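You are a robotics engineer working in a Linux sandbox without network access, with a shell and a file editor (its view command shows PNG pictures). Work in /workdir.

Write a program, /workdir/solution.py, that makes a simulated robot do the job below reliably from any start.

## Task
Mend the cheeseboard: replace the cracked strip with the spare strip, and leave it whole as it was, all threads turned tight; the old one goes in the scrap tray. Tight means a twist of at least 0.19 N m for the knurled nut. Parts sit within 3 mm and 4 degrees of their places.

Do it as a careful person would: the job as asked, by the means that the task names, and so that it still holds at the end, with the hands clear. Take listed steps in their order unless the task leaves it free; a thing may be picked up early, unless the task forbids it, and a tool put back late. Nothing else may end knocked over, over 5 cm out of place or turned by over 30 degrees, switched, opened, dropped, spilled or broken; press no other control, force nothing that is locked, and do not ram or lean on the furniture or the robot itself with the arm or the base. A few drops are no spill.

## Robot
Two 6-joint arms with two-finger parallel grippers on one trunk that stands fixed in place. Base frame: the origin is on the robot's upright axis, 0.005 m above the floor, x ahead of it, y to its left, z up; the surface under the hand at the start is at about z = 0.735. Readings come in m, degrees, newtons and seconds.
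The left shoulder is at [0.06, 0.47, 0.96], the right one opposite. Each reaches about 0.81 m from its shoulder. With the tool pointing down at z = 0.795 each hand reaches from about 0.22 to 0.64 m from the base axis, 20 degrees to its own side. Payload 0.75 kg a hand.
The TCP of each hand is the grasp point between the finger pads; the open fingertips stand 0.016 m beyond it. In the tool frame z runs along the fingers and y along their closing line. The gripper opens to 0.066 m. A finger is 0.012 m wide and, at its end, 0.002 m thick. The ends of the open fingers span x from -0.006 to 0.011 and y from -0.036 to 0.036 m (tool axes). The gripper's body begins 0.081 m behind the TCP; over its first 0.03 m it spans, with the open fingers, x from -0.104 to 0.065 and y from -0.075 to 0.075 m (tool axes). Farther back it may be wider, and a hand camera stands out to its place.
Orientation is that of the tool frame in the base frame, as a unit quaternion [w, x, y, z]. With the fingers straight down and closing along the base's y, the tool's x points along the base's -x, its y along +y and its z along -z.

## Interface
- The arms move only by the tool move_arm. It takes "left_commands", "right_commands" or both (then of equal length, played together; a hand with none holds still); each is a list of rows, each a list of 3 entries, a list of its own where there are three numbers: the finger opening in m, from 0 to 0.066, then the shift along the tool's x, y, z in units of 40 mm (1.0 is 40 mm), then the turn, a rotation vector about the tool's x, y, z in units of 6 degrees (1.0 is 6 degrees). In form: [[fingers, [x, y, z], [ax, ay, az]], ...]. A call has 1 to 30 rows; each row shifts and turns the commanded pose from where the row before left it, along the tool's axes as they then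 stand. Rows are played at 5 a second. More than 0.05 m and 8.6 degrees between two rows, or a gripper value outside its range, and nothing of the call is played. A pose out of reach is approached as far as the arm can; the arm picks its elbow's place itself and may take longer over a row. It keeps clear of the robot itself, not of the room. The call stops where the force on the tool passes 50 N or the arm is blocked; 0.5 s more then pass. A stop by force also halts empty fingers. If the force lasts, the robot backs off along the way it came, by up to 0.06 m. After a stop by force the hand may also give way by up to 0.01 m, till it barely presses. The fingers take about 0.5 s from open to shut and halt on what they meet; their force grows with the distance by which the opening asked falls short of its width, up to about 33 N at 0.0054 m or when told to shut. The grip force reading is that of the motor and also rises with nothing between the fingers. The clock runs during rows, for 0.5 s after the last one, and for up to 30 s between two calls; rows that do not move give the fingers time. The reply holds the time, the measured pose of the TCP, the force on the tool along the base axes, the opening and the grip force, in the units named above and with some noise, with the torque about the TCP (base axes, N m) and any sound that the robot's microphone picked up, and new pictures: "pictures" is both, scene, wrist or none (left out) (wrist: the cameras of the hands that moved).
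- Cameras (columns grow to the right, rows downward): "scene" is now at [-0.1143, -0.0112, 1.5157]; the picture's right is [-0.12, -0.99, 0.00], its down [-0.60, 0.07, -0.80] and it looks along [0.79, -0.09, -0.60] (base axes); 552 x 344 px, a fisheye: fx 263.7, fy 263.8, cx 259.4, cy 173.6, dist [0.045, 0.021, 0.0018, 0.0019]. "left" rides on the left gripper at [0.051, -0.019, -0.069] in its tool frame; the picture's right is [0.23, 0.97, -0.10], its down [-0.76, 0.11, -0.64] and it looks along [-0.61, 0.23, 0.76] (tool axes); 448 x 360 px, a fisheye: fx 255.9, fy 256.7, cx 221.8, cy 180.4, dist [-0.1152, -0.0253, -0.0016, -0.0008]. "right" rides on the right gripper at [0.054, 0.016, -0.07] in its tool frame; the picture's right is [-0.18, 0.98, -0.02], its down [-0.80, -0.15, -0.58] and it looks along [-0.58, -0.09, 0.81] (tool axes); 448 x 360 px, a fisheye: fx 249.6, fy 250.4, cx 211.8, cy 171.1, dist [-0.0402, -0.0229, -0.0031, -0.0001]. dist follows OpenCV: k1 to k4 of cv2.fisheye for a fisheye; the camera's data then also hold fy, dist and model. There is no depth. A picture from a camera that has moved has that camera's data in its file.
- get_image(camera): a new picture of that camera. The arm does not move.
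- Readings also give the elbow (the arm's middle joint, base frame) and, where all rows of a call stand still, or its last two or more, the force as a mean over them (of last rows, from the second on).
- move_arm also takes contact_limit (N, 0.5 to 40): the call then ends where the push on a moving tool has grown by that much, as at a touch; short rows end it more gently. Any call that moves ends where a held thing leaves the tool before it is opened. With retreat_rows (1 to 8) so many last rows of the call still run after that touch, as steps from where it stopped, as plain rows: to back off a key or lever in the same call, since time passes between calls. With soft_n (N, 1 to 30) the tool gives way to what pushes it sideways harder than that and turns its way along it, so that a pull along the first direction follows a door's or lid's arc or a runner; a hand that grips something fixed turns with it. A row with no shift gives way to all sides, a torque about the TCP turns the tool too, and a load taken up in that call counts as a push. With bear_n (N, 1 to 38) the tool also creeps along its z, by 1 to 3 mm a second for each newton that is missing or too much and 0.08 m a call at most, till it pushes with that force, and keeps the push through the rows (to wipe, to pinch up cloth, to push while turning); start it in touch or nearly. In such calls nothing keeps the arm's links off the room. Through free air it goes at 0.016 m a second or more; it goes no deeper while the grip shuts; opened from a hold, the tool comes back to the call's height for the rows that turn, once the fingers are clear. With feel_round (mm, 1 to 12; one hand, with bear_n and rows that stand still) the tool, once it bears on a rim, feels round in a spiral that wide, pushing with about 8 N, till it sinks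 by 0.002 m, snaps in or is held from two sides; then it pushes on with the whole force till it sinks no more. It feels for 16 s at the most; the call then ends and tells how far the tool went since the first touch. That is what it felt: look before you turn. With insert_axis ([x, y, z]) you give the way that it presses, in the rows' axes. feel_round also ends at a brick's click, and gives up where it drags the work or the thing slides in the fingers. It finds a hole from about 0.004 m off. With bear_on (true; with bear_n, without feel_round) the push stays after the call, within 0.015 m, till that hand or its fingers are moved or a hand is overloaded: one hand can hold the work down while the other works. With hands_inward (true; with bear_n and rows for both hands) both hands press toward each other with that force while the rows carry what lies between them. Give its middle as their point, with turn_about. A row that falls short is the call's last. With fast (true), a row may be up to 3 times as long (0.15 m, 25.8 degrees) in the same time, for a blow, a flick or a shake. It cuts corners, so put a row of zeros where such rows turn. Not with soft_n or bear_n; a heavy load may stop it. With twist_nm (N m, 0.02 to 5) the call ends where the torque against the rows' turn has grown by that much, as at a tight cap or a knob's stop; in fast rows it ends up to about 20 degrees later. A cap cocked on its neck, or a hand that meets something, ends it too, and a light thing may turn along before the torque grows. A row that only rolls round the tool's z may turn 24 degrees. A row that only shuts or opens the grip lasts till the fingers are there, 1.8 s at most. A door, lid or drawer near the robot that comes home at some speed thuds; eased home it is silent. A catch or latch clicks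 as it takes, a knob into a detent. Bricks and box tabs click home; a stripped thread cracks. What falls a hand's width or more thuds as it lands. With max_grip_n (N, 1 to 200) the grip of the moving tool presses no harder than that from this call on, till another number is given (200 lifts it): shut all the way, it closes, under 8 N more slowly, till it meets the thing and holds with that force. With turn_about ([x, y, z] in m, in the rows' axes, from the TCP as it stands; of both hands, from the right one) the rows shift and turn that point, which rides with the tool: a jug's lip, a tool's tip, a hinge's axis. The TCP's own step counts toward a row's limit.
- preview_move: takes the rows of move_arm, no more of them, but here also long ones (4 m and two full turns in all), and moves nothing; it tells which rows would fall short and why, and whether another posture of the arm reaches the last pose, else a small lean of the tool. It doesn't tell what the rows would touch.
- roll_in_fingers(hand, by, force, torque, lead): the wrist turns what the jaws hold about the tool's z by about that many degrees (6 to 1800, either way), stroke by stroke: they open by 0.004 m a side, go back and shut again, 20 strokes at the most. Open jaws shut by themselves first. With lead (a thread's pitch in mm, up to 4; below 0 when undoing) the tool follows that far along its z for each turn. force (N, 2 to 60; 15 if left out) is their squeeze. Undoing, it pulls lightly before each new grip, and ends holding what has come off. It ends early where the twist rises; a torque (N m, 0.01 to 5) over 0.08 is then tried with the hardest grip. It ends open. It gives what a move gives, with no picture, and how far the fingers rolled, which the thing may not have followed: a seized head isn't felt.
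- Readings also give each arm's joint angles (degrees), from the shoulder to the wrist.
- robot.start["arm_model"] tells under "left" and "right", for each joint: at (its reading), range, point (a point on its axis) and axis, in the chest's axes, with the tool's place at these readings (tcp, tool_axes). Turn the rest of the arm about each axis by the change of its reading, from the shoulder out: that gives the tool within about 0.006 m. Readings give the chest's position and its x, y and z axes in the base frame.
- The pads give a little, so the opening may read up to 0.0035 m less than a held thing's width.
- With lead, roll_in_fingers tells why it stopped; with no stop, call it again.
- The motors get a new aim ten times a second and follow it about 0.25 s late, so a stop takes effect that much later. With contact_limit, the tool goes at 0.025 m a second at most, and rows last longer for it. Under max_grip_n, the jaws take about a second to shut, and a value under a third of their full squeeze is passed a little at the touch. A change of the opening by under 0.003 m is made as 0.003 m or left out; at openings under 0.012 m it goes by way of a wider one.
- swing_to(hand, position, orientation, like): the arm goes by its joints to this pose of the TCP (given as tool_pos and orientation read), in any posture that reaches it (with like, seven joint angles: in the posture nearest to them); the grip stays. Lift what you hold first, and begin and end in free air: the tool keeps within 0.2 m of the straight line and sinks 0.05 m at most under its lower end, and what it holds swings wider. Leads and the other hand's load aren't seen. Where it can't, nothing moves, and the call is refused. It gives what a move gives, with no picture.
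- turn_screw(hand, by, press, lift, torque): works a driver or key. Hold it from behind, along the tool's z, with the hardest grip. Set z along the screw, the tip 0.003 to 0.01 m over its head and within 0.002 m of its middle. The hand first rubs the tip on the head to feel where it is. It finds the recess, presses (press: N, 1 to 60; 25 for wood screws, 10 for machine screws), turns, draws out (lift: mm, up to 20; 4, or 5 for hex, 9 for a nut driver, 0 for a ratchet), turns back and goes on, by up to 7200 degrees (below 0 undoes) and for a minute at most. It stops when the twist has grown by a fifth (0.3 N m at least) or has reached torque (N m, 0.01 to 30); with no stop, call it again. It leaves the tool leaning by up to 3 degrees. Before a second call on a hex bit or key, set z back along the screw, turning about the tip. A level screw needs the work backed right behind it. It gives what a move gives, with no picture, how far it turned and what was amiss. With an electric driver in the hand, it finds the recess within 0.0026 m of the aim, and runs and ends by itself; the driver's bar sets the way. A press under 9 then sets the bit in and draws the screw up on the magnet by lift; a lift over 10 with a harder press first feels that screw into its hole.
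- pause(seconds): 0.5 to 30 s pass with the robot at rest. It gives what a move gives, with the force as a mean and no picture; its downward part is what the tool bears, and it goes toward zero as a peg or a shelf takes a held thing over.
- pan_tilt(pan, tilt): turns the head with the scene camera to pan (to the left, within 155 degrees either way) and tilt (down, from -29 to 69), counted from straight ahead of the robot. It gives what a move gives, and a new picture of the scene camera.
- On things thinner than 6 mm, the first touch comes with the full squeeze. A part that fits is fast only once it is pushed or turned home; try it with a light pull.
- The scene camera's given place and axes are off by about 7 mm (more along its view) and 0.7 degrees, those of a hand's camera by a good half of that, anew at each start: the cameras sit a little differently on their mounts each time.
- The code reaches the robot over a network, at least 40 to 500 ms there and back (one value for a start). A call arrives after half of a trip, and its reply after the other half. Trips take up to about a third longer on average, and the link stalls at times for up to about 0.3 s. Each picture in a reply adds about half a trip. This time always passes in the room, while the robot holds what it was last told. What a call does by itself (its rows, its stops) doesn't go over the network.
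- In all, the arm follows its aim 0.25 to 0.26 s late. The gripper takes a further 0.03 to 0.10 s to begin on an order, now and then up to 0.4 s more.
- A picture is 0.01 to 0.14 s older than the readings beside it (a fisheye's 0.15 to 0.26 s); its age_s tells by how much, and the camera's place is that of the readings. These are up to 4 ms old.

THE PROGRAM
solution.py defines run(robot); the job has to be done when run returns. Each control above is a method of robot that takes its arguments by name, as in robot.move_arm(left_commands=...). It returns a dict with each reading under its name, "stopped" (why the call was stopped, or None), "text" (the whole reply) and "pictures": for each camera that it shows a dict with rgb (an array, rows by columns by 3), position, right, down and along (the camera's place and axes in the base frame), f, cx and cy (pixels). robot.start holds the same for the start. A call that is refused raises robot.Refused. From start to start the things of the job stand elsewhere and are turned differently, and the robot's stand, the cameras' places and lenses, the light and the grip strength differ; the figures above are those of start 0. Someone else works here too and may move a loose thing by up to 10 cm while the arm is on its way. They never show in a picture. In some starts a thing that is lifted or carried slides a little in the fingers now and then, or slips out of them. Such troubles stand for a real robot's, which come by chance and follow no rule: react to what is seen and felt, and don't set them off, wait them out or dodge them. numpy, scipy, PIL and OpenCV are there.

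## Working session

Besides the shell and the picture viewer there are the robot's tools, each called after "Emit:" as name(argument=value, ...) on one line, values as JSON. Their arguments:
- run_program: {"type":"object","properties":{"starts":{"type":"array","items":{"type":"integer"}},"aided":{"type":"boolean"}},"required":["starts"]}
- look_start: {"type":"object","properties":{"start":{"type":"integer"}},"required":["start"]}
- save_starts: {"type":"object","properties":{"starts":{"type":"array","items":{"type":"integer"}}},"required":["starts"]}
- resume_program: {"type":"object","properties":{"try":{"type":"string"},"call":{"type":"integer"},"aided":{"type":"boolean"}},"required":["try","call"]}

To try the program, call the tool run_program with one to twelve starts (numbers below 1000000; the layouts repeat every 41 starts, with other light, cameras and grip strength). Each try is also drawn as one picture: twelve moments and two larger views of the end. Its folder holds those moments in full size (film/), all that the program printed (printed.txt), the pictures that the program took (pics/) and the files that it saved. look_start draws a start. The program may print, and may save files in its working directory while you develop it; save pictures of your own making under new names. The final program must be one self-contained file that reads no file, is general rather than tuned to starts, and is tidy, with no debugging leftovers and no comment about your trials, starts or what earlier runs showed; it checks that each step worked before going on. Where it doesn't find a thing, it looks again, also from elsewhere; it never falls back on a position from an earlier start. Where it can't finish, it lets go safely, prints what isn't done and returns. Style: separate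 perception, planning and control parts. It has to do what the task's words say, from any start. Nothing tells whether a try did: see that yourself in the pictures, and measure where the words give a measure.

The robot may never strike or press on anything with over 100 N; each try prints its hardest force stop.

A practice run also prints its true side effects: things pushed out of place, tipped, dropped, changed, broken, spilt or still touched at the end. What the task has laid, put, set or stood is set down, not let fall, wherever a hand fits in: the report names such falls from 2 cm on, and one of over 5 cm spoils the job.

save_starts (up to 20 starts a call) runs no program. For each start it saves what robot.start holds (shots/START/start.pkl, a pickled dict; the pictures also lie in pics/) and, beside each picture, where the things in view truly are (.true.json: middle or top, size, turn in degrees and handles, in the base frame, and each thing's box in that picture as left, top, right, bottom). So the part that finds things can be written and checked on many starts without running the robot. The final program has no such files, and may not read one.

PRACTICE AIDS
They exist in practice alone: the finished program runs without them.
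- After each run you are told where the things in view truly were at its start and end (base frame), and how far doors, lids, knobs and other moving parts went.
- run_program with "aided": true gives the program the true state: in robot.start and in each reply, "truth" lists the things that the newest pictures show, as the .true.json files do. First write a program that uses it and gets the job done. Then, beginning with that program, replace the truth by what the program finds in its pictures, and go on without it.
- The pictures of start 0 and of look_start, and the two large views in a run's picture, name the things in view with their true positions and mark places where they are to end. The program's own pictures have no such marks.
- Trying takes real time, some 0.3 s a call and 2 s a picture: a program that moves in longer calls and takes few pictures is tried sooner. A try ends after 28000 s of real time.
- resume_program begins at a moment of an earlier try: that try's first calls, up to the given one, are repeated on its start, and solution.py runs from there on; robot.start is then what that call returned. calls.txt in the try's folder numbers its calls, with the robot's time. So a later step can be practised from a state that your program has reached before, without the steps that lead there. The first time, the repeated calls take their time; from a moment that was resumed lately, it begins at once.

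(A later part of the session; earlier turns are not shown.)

```bash
cd /workdir; sed -n 1,470p src/b_see.py
```

```text
from a_geo import *


# ======================================================================================
# Perception: shapes. All of them share one scale factor, which is estimated.
# ======================================================================================

LENGTH, THICKNESS = 220 * MM, 22 * MM
HEIGHT = {"cracked": 40 * MM, "spare": 40 * MM, "maple": 26 * MM, "handle": 44 * MM,
          "near nut": 15 * MM, "far nut": 15 * MM}
ROD_X, ROD_TOP, ROD_RADIUS = 75 * MM, 204.5 * MM, 3 * MM
NUT_RADIUS, PITCH, THREAD = 12.4 * MM, 1.04 * MM, 6.5 * MM
TIGHT = 0.19
MAT_HALF, MAT_TOP = 140 * MM, 9 * MM
TRAY_HALF, TRAY_RIM = (135 * MM, 60 * MM), 40 * MM
LEVEL = {"board": 194 * MM, "tray": 4 * MM, "cradle": 13 * MM, "mat": MAT_TOP, "bench": 0.0}
# The middle of each part's top in the whole board, whose x runs from the near to the far rod.
SEAT = {"cracked": (0, 0, 124 * MM), "spare": (0, 0, 124 * MM), "maple": (0, 0, 150 * MM),
        "handle": (0, 0, 194 * MM), "near nut": (-ROD_X, 0, 209 * MM), "far nut": (ROD_X, 0, 209 * MM)}
# The ways in which a part can rest: upright, rolled over by quarter turns, or on its end.
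FACES = [turn(x=k * np.pi / 2) for k in range(4)] + [turn(y=np.pi / 2)]
ON_END = 4


def segment(a, b, count):
    a, b = np.array(a, float), np.array(b, float)
    share = (np.arange(count) + 0.7) / (count + 0.4)
    return np.hstack([a + share[:, None] * (b - a), np.tile(unit(b - a), (count, 1))])


def circle(x, z, radius, count):
    a = np.arange(count) * 2 * np.pi / count
    return np.c_[x + radius * np.cos(a), radius * np.sin(a), z + 0 * a, -np.sin(a), np.cos(a), 0 * a]


class Block:
    """A box. Its edges are rows of a point and a direction."""

    def __init__(self, low, high, step=4 * MM):
        self.low, self.high = np.array(low, float), np.array(high, float)
        ends = np.array([self.low, self.high])
        lines = []
        for axis in range(3):
            for corner in ((0, 0, 0), (0, 0, 1), (0, 1, 0), (0, 1, 1)):
                a = ends[np.roll(corner, axis), range(3)]
                span = self.high[axis] - self.low[axis]
                lines.append(segment(a, a + span * np.eye(3)[axis], max(1, int(span / step))))
        self.lines = np.vstack(lines)

    def edges(self, eye):
        return self.lines

    def hides(self, eye, points):
        ray = eye - points + 1e-12
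        t0, t1 = (self.low + 1e-6 - points) / ray, (self.high - 1e-6 - points) / ray
        enter, leave = np.minimum(t0, t1).max(1), np.maximum(t0, t1).min(1)
        return (leave > np.maximum(enter, 0.01)) & (enter < 1)


class Basin(Block):
    """A box that is open on top, and so is taken to hide only its own edges."""

    def edges(self, eye):
        return self.lines[~super().hides(eye, self.lines[:, :3])]

    def hides(self, eye, points):
        return np.zeros(len(points), bool)


class Drum:
    """An upright cylinder on the x axis."""

    def __init__(self, x, radius, low, high, count):
        self.x, self.radius, self.low, self.high = x, radius, low, high
        self.rims = [circle(x, z, radius, count) for z in (high, low)]

    def edges(self, eye):
        bearing = np.arctan2(eye[1], eye[0] - self.x)
        opening = np.arccos(min(1, self.radius / np.hypot(eye[1], eye[0] - self.x)))
        lines = self.rims[:1 if unit(eye - (self.x, 0, self.low))[2] > 0.45 else 2]
        for a in (bearing - opening, bearing + opening) if opening > 1 else ():
            x, y = self.x + self.radius * np.cos(a), self.radius * np.sin(a)
            lines.append(segment((x, y, self.low), (x, y, self.high), int((self.high - self.low) / (4 * MM))))
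        return np.vstack(lines)

    def hides(self, eye, points):
        ray, p = eye - points + 1e-12, points[:, :2] - (self.x, 0)
        a, b = (ray[:, :2] ** 2).sum(1), (p * ray[:, :2]).sum(1)
        square = b * b - a * ((p * p).sum(1) - (self.radius - 1e-5) ** 2)
        root = np.sqrt(np.maximum(square, 0))
        t0, t1 = (self.low - points[:, 2]) / ray[:, 2], (self.high - 1e-6 - points[:, 2]) / ray[:, 2]
        enter = np.maximum((-b - root) / a, np.minimum(t0, t1))
        leave = np.minimum((-b + root) / a, np.maximum(t0, t1))
        return (square > 0) & (leave > np.maximum(enter, 0.005)) & (enter < 1)


class Marks:
    """Edges that hide nothing, such as the rim of a bore."""

    def __init__(self, *lines):
        self.lines = np.vstack(lines)

    def edges(self, eye):
        return self.lines

    def hides(self, eye, points):
        return np.zeros(len(points), bool)


def slab(half_x, half_y, low, high, step=4 * MM):
    return Block((-half_x, -half_y, low), (half_x, half_y, high), step)


def shape_of(name):
    """The solids of a thing. Loose parts have their origin on top, the rest on the bench."""
    if name.endswith("nut"):
        return [Drum(0, NUT_RADIUS, -10 * MM, 0, 36), Drum(0, 7.5 * MM, -15 * MM, -10 * MM, 20),
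                Marks(*(circle(0, z, 3.25 * MM, 12) for z in (0, -15 * MM)))]
    if name in HEIGHT:
        return [slab(LENGTH / 2, THICKNESS / 2, -HEIGHT[name], 0),
                Marks(*(circle(x, 0, 3.9 * MM, 12) for x in (-ROD_X, ROD_X)))]
    if name == "board":
        levels = np.array([14, 44, 58, 84]) * MM
        return ([slab(LENGTH / 2, THICKNESS / 2, a, b, 6 * MM) for a, b in zip(levels, levels[1:])]
                + [Drum(x, ROD_RADIUS, levels[-1], ROD_TOP - MM, 10) for x in (-ROD_X, ROD_X)])
    if name == "cradle":
        rails = (((-100, 12, 14), (100, 27.3, 32)), ((-100, -27.3, 14), (100, -12, 32)),
                 ((111, -26.3, 14), (124, 26.3, 33)), ((-124, -26.3, 14), (-111, 26.3, 33)))
        return ([slab(130.5 * MM, 58.3 * MM, 2 * MM, 11.5 * MM, 6 * MM)]
                + [Block(np.array(a) * MM, np.array(b) * MM, 12 * MM) for a, b in rails])
    if name == "mat":
        return [slab(MAT_HALF, MAT_HALF, 0, MAT_TOP, 10 * MM)]
    return [Basin(*bounds_of(name), 5 * MM)]


def bounds_of(name):
    """Two corners of a box round a thing."""
    x, y, z = {"board": (LENGTH / 2, THICKNESS / 2, ROD_TOP), "cradle": (131 * MM, 59 * MM, 33 * MM),
               "mat": (MAT_HALF, MAT_HALF, MAT_TOP), "tray": (*TRAY_HALF, TRAY_RIM)
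               }.get(name, (NUT_RADIUS, NUT_RADIUS, 0) if name.endswith("nut") else (LENGTH / 2, THICKNESS / 2, 0))
    return np.array([(-x, -y, -HEIGHT.get(name, 0)), (x, y, z)])


def size_of(name, face=0):
    """Length, width and height of a part that rests on some face."""
    return np.abs(FACES[face][:3, :3]) @ np.ptp(bounds_of(name), axis=0)


def lying(name, face, scale):
    """The pose of a resting thing over the point of the ground under its middle."""
    if name not in HEIGHT:
        return np.eye(4)
    return shift(z=size_of(name, face)[2] * scale / 2) @ FACES[face] @ shift(z=HEIGHT[name] * scale / 2)


# Corners of a finger in the tool's frame, with y counted from half the opening.
FINGER = np.array([[0.8, -0.1, 16], [10.2, -0.1, 16], [10.2, 2.5, 16], [18.6, 19.9, -25], [-23, 6.4, -50],
                   [22, 27, -42], [24, 60, -50], [24, 60, -85], [-28, 8, -85], [-28, 8, -64],
                   [26, 6, -50]]) * MM
OWN_BASE = Block((-0.3, -0.7, 0.74), (0.165, 0.7, 0.835), 1.0)


def finger_corners(opening):
    return [(FINGER + (0, opening / 2, 0)) * (1, sign, 1) for sign in (-1, 1)]


def finger_edges(opening):
    return np.vstack([segment(c[i], c[j], count) for c in finger_corners(opening)
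                      for i, j, count in ((0, 4, 20), (0, 1, 3), (2, 3, 16))])


# ======================================================================================
# Perception: pictures
# ======================================================================================

def sample(image, uv):
    """Values of an image at an array of pixel places."""
    grid = uv.reshape(len(uv), -1, 2).astype(np.float32)
    return cv2.remap(image, grid, None, cv2.INTER_LINEAR).reshape(uv.shape[:-1] + image.shape[2:])


def doubled(normal):
    """Pixel directions with their angle doubled, so that opposite ones are alike."""
    return np.c_[normal[:, 0] ** 2 - normal[:, 1] ** 2, 2 * normal[:, 0] * normal[:, 1]]


def balanced(normal):
    """Weighted edge directions, in which the few short edges of a long thing count for more."""
    wanted = doubled(normal)
    weight = 1 / (np.maximum(wanted @ wanted.T, 0).mean(1) + 0.15)
    return wanted * (weight / weight.sum())[:, None]


class Picture:
    """One fisheye picture with its lens data."""

    def __init__(self, camera, data):
        self.camera, self.rgb = camera, data["rgb"]
        self.focal = np.array([data["f"], data["fy"]])
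        self.centre = np.array([data["cx"], data["cy"]])
        self.dist = np.array(data["dist"])
        axes = np.array([data["right"], data["down"], data["along"]]).T
        self.stated = pose(Rotation.from_matrix(axes).as_matrix(), data["position"])
        gain = 200 / max(np.percentile(self.rgb.max(2), 85), 40)
        self.smooth = cv2.GaussianBlur(self.rgb.astype(np.float32) * np.float32(gain), (0, 0), 0.7)
        lit = (cv2.blur(self.rgb.max(2), (15, 15)) > 10).astype(np.float32)
        self.usable = cv2.erode(lit, np.ones((21, 21)))
        self.usable[:4] = self.usable[-4:] = self.usable[:, :4] = self.usable[:, -4:] = 0

    def project(self, points):
        """Pixel places of points given in the camera's frame."""
        radius = np.hypot(points[..., 0], points[..., 1]) + 1e-12
        angle = np.arctan2(radius, points[..., 2])
        bend = np.polyval([*self.dist[::-1], 1], np.minimum(angle, 1.15) ** 2)
        return points[..., :2] * (angle * bend / radius)[..., None] * self.focal + self.centre

    def shows(self, uv):
        return sample(self.usable, uv) > 0.99

    def rays(self):
        """The line of sight of every second pixel."""
        rows, columns = np.mgrid[0.5:self.rgb.shape[0]:2, 0.5:self.rgb.shape[1]:2]
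        flat = (np.dstack([columns, rows]) - self.centre) / self.focal
        angles = np.linspace(0, 1.5, 200)
        radii = angles * np.polyval([*self.dist[::-1], 1], np.minimum(angles, 1.15) ** 2)
        angle = np.interp(np.linalg.norm(flat, axis=2), radii, angles)[..., None]
        return np.dstack([unit(flat) * np.sin(angle), np.cos(angle)])

    def covered_by(self, solids):
        """A mask of what some solids cover. Each comes with the way from the camera's frame into its own."""
        rays = self.rays()
        mask = np.zeros(rays.shape[:2], np.uint8)
        for back, solid in solids:
            mask |= solid.hides(back[:3, 3], apply(back, 2 * rays.reshape(-1, 3))).reshape(mask.shape)
        return cv2.dilate(cv2.resize(mask, self.usable.shape[::-1]), np.ones((7, 7))) > 0

    def mask_fingers(self, tool_in_camera, opening):
        mask = np.zeros(self.usable.shape, np.uint8)
        share = np.linspace(0, 1, 9)[:, None, None, None]
        for corners in finger_corners(opening):
            for group in ((0, 1, 2, 3, 4, 5, 10), (4, 5, 6, 7, 8, 9, 10)):
                c = corners[list(group)]
                filled = (c[None, :, None] * share + c[None, None] * (1 - share)).reshape(-1, 3)
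                uv = self.project(apply(tool_in_camera, filled))
                cv2.fillConvexPoly(mask, cv2.convexHull(uv.round().astype(np.int32)), 1)
        self.usable[cv2.dilate(mask, np.ones((7, 7))) > 0] = 0

    def likeness(self, name, bench):
        """Where the colour suits a thing, given some pixel places that mostly show the bench.

        The tray is red, wood and brass are warm, and the mat is pale and cooler than the bench.
        """
        red, green, blue = cv2.split(cv2.blur(self.smooth, (3, 3)) + 3)
        if name == "tray":
            return red > 1.7 * green
        if name != "mat":
            return (red > 1.25 * blue) & (red < 2.2 * green)
        warmth = red * red / (green * blue)
        usual = np.percentile(sample(warmth, bench), 65) if len(bench) else 0
        return (warmth < max(0.7 * usual, 1.28)) & (green > 80)

    def edge_field(self):
        """Edge direction at each pixel, as a doubled angle with a length of up to one."""
        gx, gy = (cv2.Sobel(self.smooth, cv2.CV_32F, *d) / 8 for d in ((1, 0), (0, 1)))
        field = np.dstack([(gx * gx - gy * gy).sum(2), 2 * (gx * gy).sum(2)])
        return field * (self.usable / (np.linalg.norm(field, axis=2) + 100))[..., None]

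    def warps(self, uv, normal):
        """Smooth shifts of edges by one pixel: the errors that neighbouring edge points have in common."""
        knots = np.mgrid[0:self.rgb.shape[1] + 1:88, 0:self.rgb.shape[0] + 1:86].reshape(2, -1).T
        shares = unit(np.exp(-((uv[:, None] - knots) ** 2).sum(2) / 88 ** 2))
        return (shares[:, :, None] * normal[:, None]).reshape(len(uv), -1)

    def edges_near(self, uv, normal, reach):
        """Offsets along each normal at which the colour changes most, and the size of that change."""
        steps = np.arange(-reach - 1, reach + 1.01, 0.5)
        line = uv[:, None] + steps[:, None] * normal[:, None]
        along = (normal[:, ::-1] * (1, -1))[:, None]
        profile = np.mean([sample(self.smooth, line + k * along) for k in (-1.5, -0.5, 0.5, 1.5)], axis=0)
        change = np.linalg.norm(profile[:, 2:] - profile[:, :-2], axis=2)
        a, b, c = change[:, :-2], change[:, 1:-1], change[:, 2:]
        peak = (b > a) & (b >= c) & (b > 4) & self.shows(line[:, 2:-2])
        offset = steps[2:-2] + 0.25 * (a - c) / np.minimum(a - 2 * b + c, -1e-6)
        return np.where(peak, offset, 99), np.where(peak, b, 0)


# ======================================================================================
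# Perception: the estimate of where everything is
# ======================================================================================

def spread(xy=0.0, z=0.0, tilt=0.0, yaw=0.0):
    """Standard deviations of a pose, from millimetres and degrees."""
    return np.array([xy * MM, xy * MM, z * MM, tilt * DEG, tilt * DEG, yaw * DEG]) + 1e-7


class Thing:
    """A rigid thing. It hangs from a parent frame by a scaled anchor and a fixed pose."""

    def __init__(self, name, parent, anchor, local):
        self.solids = shape_of(name)
        self.parent, self.anchor, self.local = parent, np.array(anchor, float), local


class Filter:
    """A Kalman filter over the things' poses and the errors of the arms and cameras.

    Each picture is taken in by drawing the things' edges onto the edges found in it.
    """

    WOBBLE = spread(0.7, 0.7, 0.13, 0.1)
    EDGE_NOISE, SHARED_NOISE = 0.8, 0.5

    def __init__(self, start):
        self.mean, self.cov, self.index = np.zeros(0), np.zeros((0, 0)), {}
        self.things, self.links, self.mount, self.q, self.q_seen, self.opening = {}, {}, {}, {}, {}, {}
        self.lost = set()
        self.assume("scale", [1], [0.05])
        self.assume("bench", [0.74], [0.008])
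        self.assume("scene lens", np.zeros(6), spread(6, 10, 0.7, 0.7))
        for side in ("left", "right"):
            self.links[side] = Linkage(start, side)
            self.mount[side] = inverse(read_pose(start, side)) @ Picture(side, start["pictures"][side]).stated
            self.assume(side + " zero", np.zeros(6), np.array([1.5, 1, 1.2, 2.7, 2.5, 2]) * DEG)
            self.assume(side + " sag", np.zeros(6), np.array([1e-4, 0.05, 0.12, 0.4, 0.4, 1e-4]) * DEG)
            self.assume(side + " tool", (-2 * MM, 0, 0), np.full(3, 0.3 * MM))
            self.assume(side + " wobble", np.zeros(6), self.WOBBLE)
            self.assume(side + " lens", np.zeros(6), spread(2.5, 6, 0.3, 0.3))
            self.tie_fingertips(side)
        self.read(start)
        self.q_seen = dict(self.q)

    def __getitem__(self, name):
        return self.mean[self.index[name]]

    @property
    def scale(self):
        return self["scale"][0]

    def assume(self, name, mean, sd):
        """Set a block of the state afresh."""
        if name not in self.index:
            self.index[name] = len(self.mean) + np.arange(len(mean))
            self.mean = np.pad(self.mean, (0, len(mean)))
            self.cov = np.pad(self.cov, (0, len(mean)))
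        i = self.index[name]
        self.mean[i] = mean
        self.cov[i] = self.cov[:, i] = 0
        self.loosen(name, sd)

    def loosen(self, name, sd):
        i = self.index[name]
        self.cov[i, i] += np.square(sd)

    def fade(self, name, kept, sd):
        """Keep a share of what is known of a block of the state, and draw the rest anew."""
        share = np.ones(len(self.mean))
        share[self.index[name]] = kept
        self.mean, self.cov = self.mean * share, self.cov * np.outer(share, share)
        self.loosen(name, sd * np.sqrt(1 - kept ** 2))

    def tie_fingertips(self, side):
        """Whatever the errors of an arm's joints, its fingertips are within millimetres of where they are read."""
        links = self.links[side]
        point = np.array([0.38, links.shoulder[1] / 2, 0.85])
        self.q[side] = links.solve(shift(*point) @ turn(y=np.pi))
        twists = self.twists(side)
        slope = twists[:3] + np.cross(twists[3:].T, point).T
        shared = slope @ self.cov
        self.cov = self.cov - shared.T @ np.linalg.solve(shared @ slope.T + np.eye(3) * (4 * MM) ** 2, shared)

    def put(self, name, parent, local, sd, anchor=(0, 0, 0)):
        self.things[name] = Thing(name, parent, anchor, local)
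        self.assume(name, np.zeros(6), sd)
        self.lost.discard(name)

    def group(self, name):
        """A thing and all that rides on it."""
        return [name] + [rider for other, thing in self.things.items() if thing.parent == name
                         for rider in self.group(other)]

    @property
    def known(self):
        missing = {rider for name in self.lost for rider in self.group(name)}
        return [name for name in self.things if name not in missing]

    def fork(self):
        """A copy on which a guess can be tried."""
        other = copy.copy(self)
        other.__dict__ = {key: copy.copy(value) for key, value in vars(self).items()}
        return other

    def adopt(self, other):
        vars(self).update(vars(other))

    def read(self, reply):
        for side, links in self.links.items():
            self.q[side] = links.solve(read_pose(reply, side))
            self.opening[side] = reply[side + "_grip_width"]

    def tool_at(self, side, q):
        """Where the tool truly is when its joints read q."""
        links = self.links[side]
        true = links.forward(q + self[side + " zero"] + self[side + " sag"] * links.loads(q))
        return true @ shift(*self[side + " tool"]) @ nudge(self[side + " wobble"])

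    def joints_for(self, side, T):
        """The joint readings at which the tool truly is at T."""
        links = self.links[side]
        q = links.solve(T @ inverse(shift(*self[side + " tool"]) @ nudge(self[side + " wobble"]))) - self[side + " zero"]
        return q - self[side + " sag"] * links.loads(q - self[side + " sag"] * links.loads(q))

    def pose(self, name):
        if name == "bench":
            return shift(z=self["bench"][0])
        if name in self.links:
            return self.tool_at(name, self.q[name])
        if name.endswith("lens"):
            camera = name.split()[0]
            holder = self.pose(camera) if camera in self.links else np.eye(4)
            return holder @ self.mount[camera] @ nudge(self[name])
        thing = self.things[name]
        return self.pose(thing.parent) @ shift(*thing.anchor * self.scale) @ thing.local @ nudge(self[name])

    def sized(self, name):
        return self.pose(name) @ np.diag([self.scale] * 3 + [1])

    def blocks_of(self, name):
        if name in self.links:
            return [name + part for part in (" zero", " sag", " tool", " wobble")]
        if name in self.things:
            return [name, "scale"] + self.blocks_of(self.things[name].parent)
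        camera = name.split()[0]
        return [name] + (self.blocks_of(camera) if camera in self.links else [])

    def twists(self, name):
        """How a frame moves with each entry of the state, as twists in the base frame."""
        out, back = np.zeros((6, len(self.mean))), inverse(self.pose(name))
        for i in np.unique(np.concatenate([self.index[b] for b in self.blocks_of(name)])):
            self.mean[i] += 1e-6
            D = self.pose(name) @ back
            self.mean[i] -= 1e-6
            out[:, i] = np.array([*D[:3, 3], D[2, 1], D[0, 2], D[1, 0]]) / 1e-6
        return out

    def outline(self, picture, names):
        """For each named thing, those of its edge points that the picture can show unmixed."""
        lens = self.pose(picture.camera + " lens")
        things = {name: self.things[name] for name in self.known}
        frames = {name: inverse(lens) @ self.sized(name) for name in things}
        backs = {name: np.linalg.inv(T) for name, T in frames.items()}
        edges = [np.vstack([s.edges(backs[name][:3, 3]) for s in thing.solids])
                 for name, thing in things.items()]
        owner = np.repeat(list(things), [len(e) for e in edges])
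        points = np.vstack([apply(T, e[:, :3]) for T, e in zip(frames.values(), edges)])
        ways = unit(np.vstack([e[:, 3:] @ T[:3, :3].T for T, e in zip(frames.values(), edges)]))
        uv = picture.project(points)
        slant = np.linalg.norm(np.cross(ways, unit(points)), axis=1)
        keep = np.flatnonzero(picture.shows(uv) & (points[:, 2] > 0.01) & (slant > 0.25))
        for name, thing in things.items():
            for solid in thing.solids:
                keep = keep[~solid.hides(backs[name][:3, 3], apply(backs[name], points[keep]))]
        points, ways, uv = points[keep], ways[keep], uv[keep]
        along = unit(picture.project(points + 1e-4 * ways) - uv)
        i, j = cKDTree(uv).query_pairs(7, output_type="ndarray").T
        gap = uv[j] - uv[i]
        mixed = ((np.abs(gap[:, 0] * along[i, 1] - gap[:, 1] * along[i, 0]) < 2.2)
                 & (np.abs((along[i] * along[j]).sum(1)) > 0.9)
                 & (np.linalg.norm(np.cross(points[j] - points[i], ways[i]), axis=1) > 13 * MM))
        keep = np.delete(keep, np.r_[i[mixed], j[mixed]])
        rows = np.vstack(edges)
```

```bash
cd /workdir; sed -n 470,910p src/b_see.py
```

```text
        rows = np.vstack(edges)
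        return {name: rows[keep[owner[keep] == name]] for name in names}

    def drawn(self, picture, outline):
        """Base frame points, pixel places and pixel normals of an outline."""
        back = inverse(self.pose(picture.camera + " lens"))
        points, ways = [], []
        for name, rows in outline.items():
            T = self.pose(name)
            points.append(apply(T, rows[:, :3] * (self.scale if name in self.things else 1)))
            ways.append(rows[:, 3:] @ T[:3, :3].T)
        points, ways = np.vstack(points), np.vstack(ways)
        uv = picture.project(apply(back, points))
        along = unit(picture.project(apply(back, points + 1e-4 * ways)) - uv)
        return points, uv, along[:, ::-1] * (-1, 1)

    def slopes(self, picture, outline):
        """How each outline point moves in the picture with each entry of the state."""
        lens = picture.camera + " lens"
        back, lens_twists = inverse(self.pose(lens)), self.twists(lens)
        points, uv, _ = self.drawn(picture, outline)
        per_metre = np.stack([picture.project(apply(back, points + 1e-6 * e)) - uv for e in np.eye(3)], 2) / 1e-6
        per_twist = np.concatenate([per_metre, np.cross(points[:, None], per_metre)], 2)
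        out, first = [], 0
        for name, rows in outline.items():
            own = slice(first, first + len(rows))
            first += len(rows)
            out.append(per_twist[own] @ (self.twists(name) - lens_twists))
            if name in self.things:
                growth = rows[:, :3] @ self.pose(name)[:3, :3].T
                out[-1][:, :, self.index["scale"][0]] += (per_metre[own] * growth[:, None]).sum(2)
        return np.vstack(out)

    def root(self):
        """A matrix that turns unit normal draws into likely errors of the state."""
        values, vectors = np.linalg.eigh(self.cov)
        return (vectors * np.sqrt(np.maximum(values, 0)))[:, values > 1e-13]

    def rough_fit(self, picture, outline, root, wide):
        """Search the likely errors at random for the one that lays the outline on most edges."""
        _, uv, normal = self.drawn(picture, outline)
        moves = self.slopes(picture, outline) @ root
        some = slice(None, None, max(1, len(uv) // 160))
        uv, normal, moves = uv[some], normal[some], moves[some]
        _, sizes, modes = np.linalg.svd(np.einsum("nk,nkm->nm", normal, moves), full_matrices=False)
        sizes = sizes / np.sqrt(len(uv))
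        if sizes[0] < 1.5:
            return np.zeros(root.shape[1])
        modes, sizes = modes[sizes > 0.5], sizes[sizes > 0.5]
        moves = (moves @ modes.T).reshape(-1, len(modes))
        wanted = doubled(normal).ravel()
        field = picture.edge_field()
        fields = [cv2.GaussianBlur(field, (0, 0), b) * b for b in np.geomspace(np.clip(sizes[0] / 3, 1, 4), 1, 9)]
        random, results = np.random.default_rng(0), []
        for wide in (False, True, True, True) if wide else (False,):
            middle, cov = np.zeros(len(modes)), np.diag(np.where(wide, 1.5, np.minimum(1.5, (2 / sizes) ** 2)))
            for blurred in fields if wide else fields[-4:]:
                draws = random.multivariate_normal(middle, cov, 700)
                found = sample(blurred, uv + (draws @ moves.T).reshape(len(draws), -1, 2))
                score = found.reshape(len(draws), -1) @ wanted / len(uv) - 0.003 * (draws ** 2).sum(1)
                best = draws[np.argsort(-score)[:30]]
                middle, cov = best.mean(0), np.atleast_2d(np.cov(best.T)) * 1.4
            results.append((score.max(), middle))
        return max(results, key=lambda r: r[0])[1] @ modes

    def fit(self, picture, outline_of, wide=True):
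        """Update the state from one picture."""
        prior, root = self.mean.copy(), self.root()
        outline = outline_of()
        if sum(map(len, outline.values())) < 10:
            return
        error, count = self.rough_fit(picture, outline, root, wide), root.shape[1]
        for gates in ((4, 4, 3, 3, 2, 2), (2, 1.5, 1.5, 1.2, 1.2)):
            self.mean = prior + root @ error
            outline = max(outline_of(), outline, key=lambda o: sum(map(len, o.values())) >= 10)
            _, uv, normal = self.drawn(picture, outline)
            slope = np.einsum("nk,nkm->nm", normal, self.slopes(picture, outline)) @ root
            slope = np.hstack([slope, self.SHARED_NOISE * picture.warps(uv, normal)])
            offsets, sizes = picture.edges_near(uv, normal, 2 * gates[0])
            origin = error = np.pad(error, (0, slope.shape[1] - count))
            rows = np.arange(len(uv))
            for gate in gates:
                miss = offsets - (slope @ (error - origin))[:, None]
                choice = (np.sqrt(sizes) * np.exp(-0.5 * (miss / gate) ** 2)).argmax(1)
                miss, size = miss[rows, choice], sizes[rows, choice]
                weight = size ** 2 / (size ** 2 + 100) / (1 + (miss / (0.6 * gate)) ** 2) ** 2 / self.EDGE_NOISE ** 2
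                stiffness = slope.T * weight @ slope + np.eye(len(error))
                error = error + np.linalg.solve(stiffness, slope.T * weight @ miss - error)
            error = error[:count]
        self.mean = prior + root @ error
        self.cov = root @ np.linalg.inv(stiffness)[:count, :count] @ root.T

    def fit_fingers(self, picture):
        """Find how a hand's camera sits from the outline of its own fingers."""
        side = picture.camera
        rows = finger_edges(self.opening[side])

        def outline_of():
            return {side: rows[picture.shows(self.drawn(picture, {side: rows})[1])]}

        self.fit(picture, outline_of)

    def admit(self, picture):
        """Make a new picture ready for use."""
        camera = picture.camera
        if camera in self.links:
            self.fade_wobble(camera)
            picture.mask_fingers(inverse(self.pose(camera + " lens")) @ self.pose(camera), self.opening[camera])
        else:
            self.mount[camera] = picture.stated
        picture.usable[picture.covered_by([(self.pose(camera + " lens"), OWN_BASE)])] = 0

    def fade_wobble(self, side):
        """An arm's unexplained error is renewed as the arm travels."""
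        kept = np.exp(-np.linalg.norm(self.q[side] - self.q_seen[side]) / 1.0 - 0.01)
        self.fade(side + " wobble", kept, self.WOBBLE)
        self.loosen(side + " zero", np.full(6, 0.05 * DEG) * np.sqrt(1 - kept ** 2))
        self.q_seen[side] = self.q[side]

    def observe(self, picture, names=None, wide=True):
        if self.known:
            self.fit(picture, lambda: self.outline(picture, names or self.known), wide)

    def support(self, picture, name, least=25):
        """How well a picture bears out the edges of a thing and its riders, up to one; nan if too few are in view."""
        outline = self.outline(picture, self.group(name))
        if sum(map(len, outline.values())) < least:
            return np.nan
        _, uv, normal = self.drawn(picture, outline)
        found = sample(picture.edge_field(), uv[:, None] + np.array([-0.7, 0, 0.7])[:, None] * normal[:, None])
        return (found.mean(1) * balanced(normal)).sum()


class World(Filter):
    """The bench with the things of the job, and the search for those whose place isn't known."""

    LOOSE = "tray", "cradle", "spare", "mat"
    TILE = 0.16
    SLIDE = np.array([0.3 * MM, 0.05 * MM, 1 * MM, 0.15 * DEG, 1 * DEG, 0.2 * DEG])
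    PLAY, LEAN = spread(0.8, 0.2, 0.02, 0.35), np.array([0, 0, 0, 0.5 * DEG, 0, 0])
    SURE, FAIR, POOR = 0.48, 0.4, 0.22

    def __init__(self, start):
        super().__init__(start)
        for name in self.LOOSE:
            self.put(name, "bench", turn(z=-np.pi / 2), spread())
        self.put("board", "cradle", np.eye(4), spread(0.3, 0.2, 0.05, 0.1))
        for name in ("cracked", "maple", "handle", "near nut", "far nut"):
            self.put(name, "board", np.eye(4), spread(0.2, 0.5 if name.endswith("nut") else 0.2, 0, 0.1), SEAT[name])
        self.lost, self.upset, self.trusted = set(self.LOOSE), set(), set()

    def seat(self, name):
        return self.pose("board") @ shift(*np.array(SEAT[name]) * self.scale)

    def off_seat(self, name):
        return (inverse(self.seat(name)) @ self.pose(name))[:3, 3]

    def middle(self, name):
        return apply(self.pose(name), bounds_of(name).mean(0) * self.scale)

    def distance(self, name, point):
        """The level distance from a thing's middle to a point."""
        return np.linalg.norm((self.middle(name) - point)[:2])

    def face(self, name):
        return int(np.argmax(np.array(FACES)[:, 2, :3] @ self.pose(name)[2, :3]))

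    def place(self, name):
        face = self.face(name)
        return self.middle(name), heading(self.pose(name) @ FACES[face].T), face

    def ground(self, point):
        """What lies under a point."""
        for name in LEVEL:
            if name == "bench" or np.all(
                    np.abs(apply(inverse(self.pose(name)), point)[:2]) < bounds_of(name)[1, :2] * self.scale):
                return name

    def is_fitted(self, name):
        return self.things[name].parent == "board"

    def loose_parts(self):
        return [name for name in HEIGHT if self.things[name].parent == "bench"]

    def overlap(self, name):
        """How far a part has to rise from its seat to leave the rods."""
        return (ROD_TOP - SEAT[name][2] + HEIGHT[name]) * self.scale

    def lay(self, name, point, yaw, face, sd):
        """Note that a thing rests with its middle over a point. Its x axis is taken to point rightward."""
        level = LEVEL[self.ground(point)] if name in HEIGHT else 0.0
        if np.sin(yaw) > 0 and face != ON_END:
            yaw, face = yaw + np.pi, -face % 4
        self.put(name, "bench", shift(*point[:2]) @ turn(z=yaw) @ lying(name, face, self.scale),
                 (sd.reshape(2, 3) @ np.abs(FACES[face][:3, :3])).ravel(), (0, 0, level))

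    def put_on_rods(self, name, rise=0.0):
        sd = spread(0.1, 0.5) if name.endswith("nut") else spread(0.6, 0.3, 0.05, 0.4)
        self.put(name, "board", shift(z=np.clip(rise, 0, THREAD * self.scale)), sd, SEAT[name])

    def lose(self, name, last=None):
        """Note that all that is known of a thing is roughly where it was."""
        self.lay(name, *(last or self).place(name), spread(15, 0, 0, 4))
        self.lost.add(name)

    def is_on_rods(self, name, margin):
        """Whether a part is in line with the rods and at most that far above their ends."""
        x, y, z = self.off_seat(name)
        return np.hypot(x, y) < 8 * MM and z < self.overlap(name) + margin

    def drop(self, name):
        """Note that a part has left the fingers. One that the rods still guide falls back into its seat."""
        if self.is_on_rods(name, -2 * MM):
            self.put_on_rods(name, self.off_seat(name)[2] * name.endswith("nut"))
        else:
            self.lose(name)
            self.upset.add(name)

    def is_buried(self, name):
        """Whether a part's place runs through another thing."""
        low, high = bounds_of(name)
        core = apply(self.sized(name), Block(low + 5 * MM, high - 5 * MM).lines[:, :3])
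        others = [] if self.is_fitted(name) else set(self.known) - {name, "mat"}
        inside = {other: apply(np.linalg.inv(self.sized(other)), core) for other in others}
        return any(solid.hides(points + 0.1 * MM, points).any()
                   for other, points in inside.items() for solid in self.things[other].solids)

    def template(self, name, eye):
        """The edges of a thing and its riders that show from a point in its frame."""
        frames = {rider: inverse(self.pose(name)) @ self.sized(rider) for rider in self.group(name)}
        solids = [(T, np.linalg.inv(T), solid) for rider, T in frames.items() for solid in self.things[rider].solids]
        edges = [(T, solid.edges(apply(back, eye))) for T, back, solid in solids]
        rows = np.vstack([np.hstack([apply(T, e[:, :3]), e[:, 3:] @ T[:3, :3].T]) for T, e in edges])
        rows = rows[::1 + len(rows) // 330]
        for _, back, solid in solids:
            rows = rows[~solid.hides(apply(back, eye), apply(back, rows[:, :3]))]
        return rows

    def colour_map(self, picture, name):
        """How well each pixel suits a thing's colour, and which pixels no other part covers."""
        back = inverse(self.pose(picture.camera + " lens"))
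        free = ~picture.covered_by((np.linalg.inv(back @ self.sized(other)), solid) for other in self.known
                                   if other in (*HEIGHT, "board") for solid in self.things[other].solids)
        bench = picture.project(apply(back @ self.pose("bench"), np.mgrid[0.25:0.6:0.02, -0.3:0.6:0.02, :1].reshape(3, -1).T))
        suits = picture.likeness(name, bench[picture.shows(bench)])
        return np.where(free * picture.usable, suits, 0.5).astype(np.float32), free

    def candidates(self, picture, name, face, tiles):
        """Places at which a thing's edges and colour suit the picture, the best first, with the colour's share."""
        back, blur = inverse(self.pose(picture.camera + " lens")), 1.5 if picture.camera == "scene" else 2.5
        colours, free = self.colour_map(picture, name)
        field = cv2.GaussianBlur(picture.edge_field() * free[..., None], (0, 0), blur) * blur
        span, found = 45 if name in ("cradle", "mat") else 90, []
        for tile in tiles:
            middle = np.array([*tile, self["bench"][0] + (MAT_TOP / 2 if name in HEIGHT else 0)])
            step = 1.3 * blur * np.linalg.norm(apply(back, middle)) / picture.focal[0]
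            grid = np.arange(-self.TILE / 2, self.TILE / 2, max(step, 3 * MM))
            shifts = np.array(list(itertools.product(grid, grid, [0])))
            moves = (shifts @ back[:3, :3].T)[:, None]
            for yaw in (np.arange(-span, span, (15 if face else 180) if name.endswith("nut") else 3) - 89) * DEG:
                T = back @ shift(*middle) @ turn(z=yaw) @ lying(name, face, self.scale)
                rows = self.template(name, inverse(T)[:3, 3])
                points = apply(T, rows[:, :3])
                inner = 0.85 * points[::1 + len(points) // 24] + 0.15 * points.mean(0)
                colour = sample(colours, picture.project(inner + moves)).mean(1)
                some = np.flatnonzero(colour > (0.55 if name in ("mat", "tray") else 0.3))
                if len(some):
                    along = unit(picture.project(points + 1e-4 * rows[:, 3:] @ T[:3, :3].T) - picture.project(points))
                    edges = sample(field, picture.project(points + moves[some])).reshape(len(some), -1)
                    weight = colour[some] ** (2 if name == "mat" else 0.5)
                    score = edges @ balanced(along[:, ::-1] * (-1, 1)).ravel() * weight
                    best = score.argmax()
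                    found.append((score[best], weight[best], middle + shifts[some[best]], yaw, face))
        found.sort(key=lambda entry: -entry[0])
        return [entry[1:] for entry in found[:5] if entry[0] > 0.75 * found[0][0]]

    def guesses(self, picture, name, tiles):
        """Copies of the estimate with a lost thing in one likely place each, and how much each is favoured."""
        upset, nut = name in self.upset, name.endswith("nut")
        if upset and self.is_on_rods(name, 0):
            trial = self.fork()
            trial.put_on_rods(name, THREAD * nut)
            yield trial, 1.0
        places = [place for face in range((4 if nut else 2) if upset else 1)
                  for place in self.candidates(picture, name, face, tiles)]
        most = max((place[0] for place in places), default=1.0)
        if picture.camera != "scene":
            places.append((0.9 * most, *self.place(name)))
        if picture.camera != "scene" and nut:
            places += [(0.9 * most, apply(self.sized("board"), (x * MM, 0, 0)), 0, 0) for x in (-99, -50, -25, 0, 25, 50, 99)]
        sd = spread(10, 3, 2 if upset else 1, 8 if nut else 2) if name in HEIGHT else spread(20, 0, 0, 3)
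        for weight, point, yaw, face in places:
            trial = self.fork()
            trial.lay(name, point, yaw, face, sd)
            yield trial, weight / most * (1 - 0.05 * bool(face) - 0.5 * upset * self.distance(name, point))

    def find(self, picture, name, tiles, needed):
        """Search some tiles of the bench for a lost thing; give the best score and the estimate that has it."""
        best = 0.0, None
        for trial, favour in self.guesses(picture, name, tiles):
            trial.observe(picture, trial.group(name), wide=picture.camera != "scene")
            in_view = picture.shows(trial.drawn(picture, {name: Block(*bounds_of(name)).lines})[1]).mean()
            support = trial.support(picture, name) * min(1, 2 * in_view)
            if support > needed and support * favour > best[0] and not (name in HEIGHT and trial.is_buried(name)):
                best = support * favour, trial
        return best

    def spot(self, picture, needed):
        """Search a picture of the whole bench for the lost things; tell which ones now have a rough place.

        The mat hardly shows from so far away, so it is taken to be somewhere under the spare strip.
        """
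        trial = self.fork()
        trial.admit(picture)
        trial.observe(picture)
        tiles = list(itertools.product(np.arange(0.27, 0.65, self.TILE), np.arange(-0.42, 0.6, self.TILE)))
        for name in [name for name in self.things if name in self.lost - {"mat"}]:
            trial = trial.find(picture, name, tiles, needed)[1] or trial
        if "mat" in self.lost and "spare" in self.lost - trial.lost:
            trial.lay("mat", *trial.place("spare")[:2], 0, spread())
        spotted = self.lost - trial.lost
        for name in [name for name in self.things if name in spotted]:
            self.lose(name, trial)
        return spotted

    def doubt_neighbours(self, picture, name):
        """A part that has moved may have pushed others. Give all the parts near it that are not in their places."""
        trial = self.fork()
        trial.observe(picture)
        near = [other for other in self.loose_parts() if self.distance(other, self.middle(name)) < 0.22]
        for other in near:
            if other not in self.lost and trial.support(picture, other) < self.FAIR:
                self.lose(other)
                self.upset.add(other)
        return [other for other in near if other in self.lost]

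    def search(self, picture, name, needed):
        """Search a hand's picture for a lost thing round its last place; tell whether it was found."""
        self.admit(picture)
        last = {other: self.middle(other) for other in (self.doubt_neighbours(picture, name) if name in self.upset else [name])}
        tiles = np.array(list(itertools.product((-0.5, 0.5), repeat=2))) * self.TILE
        while finds := [self.find(picture, other, last[other][:2] + tiles, needed) for other in last if other in self.lost]:
            _, trial = max(finds, key=lambda found: found[0])
            if trial is None:
                break
            self.adopt(trial)
        self.trusted |= {other for other in last.keys() - self.lost if self.distance(other, last[other]) < 5 * MM}
        return name not in self.lost

    def tell_face(self, name, sights):
        """Find how a nut rests from some readings with close pictures; tell whether they show it at all."""
        results = []
        for face, yaw in [(0, 0), (2, 0)] + [(1, yaw * DEG) for yaw in range(0, 360, 30)]:
            trial, supports = self.fork(), []
            trial.lay(name, self.middle(name), yaw, face, spread(4, 1, 1, 15))
            for reply, picture in sights:
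                trial.read(reply)
                trial.admit(picture)
                trial.observe(picture, [other for other in trial.known if other != name])
                trial.observe(picture, [name])
                supports.append(trial.support(picture, name))
            results.append((np.nan_to_num(supports, nan=self.POOR).mean(), trial))
            self.dbg(face, yaw, supports, trial)
        support, trial = max(results, key=lambda result: result[0])
        if support > self.FAIR:
            self.adopt(trial)
            self.upset.discard(name)
            self.trusted.add(name)
        return support > self.FAIR

    def drift(self):
        """Allow for the small shifts that any loose thing may have made since the last picture."""
        self.loosen("scale", [0.0005])
        self.loosen("bench", [0.1 * MM])
        for name, thing in self.things.items():
            if thing.parent == "bench":
                self.loosen(name, spread(0.3, 0, 0, 0.07))
            elif thing.parent in self.links:
                self.loosen(name, self.SLIDE)

    def jog_board(self):
        """Allow for the board's play in the cradle."""
        self.fade("board", 0.87, self.PLAY)

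    def likeliest(self, picture, held):
        """The estimate after a picture, with a larger slide of the held part if that explains it better."""
        plain = self.fork()
        if held and self.is_on_rods(held, 0):
            plain.loosen("board", self.LEAN)
        slid = plain.fork()
        plain.observe(picture)
        if held is None:
            return plain
        slid.loosen(held, 5 * self.SLIDE)
        slid.observe(picture, [held])
        slid.observe(picture)
        return slid if slid.support(picture, held) > plain.support(picture, held) + 0.05 else plain

    def rise_under_pull(self, picture, name):
        """How far a held nut is above its seat, in a picture in which the board may hang from it."""
        trial = self.fork()
        trial.loosen("board", spread(0.7, 4, 1.3, 0.3))
        trial.admit(picture)
        trial.observe(picture)
        return trial.off_seat(name)[2]

    def is_borne_out(self, picture, name, needed):
        """Whether a picture shows a thing in its place or, as is then noted, just beside it."""
        if not self.support(picture, name, 45) < needed:
            return True
        trial = self.fork()
        trial.lay(name, *self.place(name), spread(4, 2, 0.5, 1.5) if name in HEIGHT else spread(4, 0, 0, 1.5))
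        trial.observe(picture, trial.group(name))
        if trial.support(picture, name) > max(self.SURE, self.support(picture, name) + 0.1):
            self.adopt(trial)
            return True
        return name in self.trusted

    def take_in(self, picture, held, targets=None):
        """Take in a hand's picture.

        Given a list of targets, make sure that these are in their places and nothing near by is plainly gone.
        """
        self.admit(picture)
        self.drift()
        trial, hand = self.likeliest(picture, held), self.pose(picture.camera)[:3, 3]
        near = [name for name in self.known if targets is not None and self.things[name].parent == "bench"
                and (name in targets or self.distance(name, hand) < 0.16)]
        gone = [name for name in near if not trial.is_borne_out(picture, name, self.SURE if name in targets else self.POOR)]
        for name in gone:
            self.lose(name)
        if gone:
            self.upset |= HEIGHT.keys() & gone
            raise Trouble(f"the {gone[0]} is not seen in its place")
        self.adopt(trial)
        self.fade("board", 1.0 * (self.LEAN == 0), 0)
```

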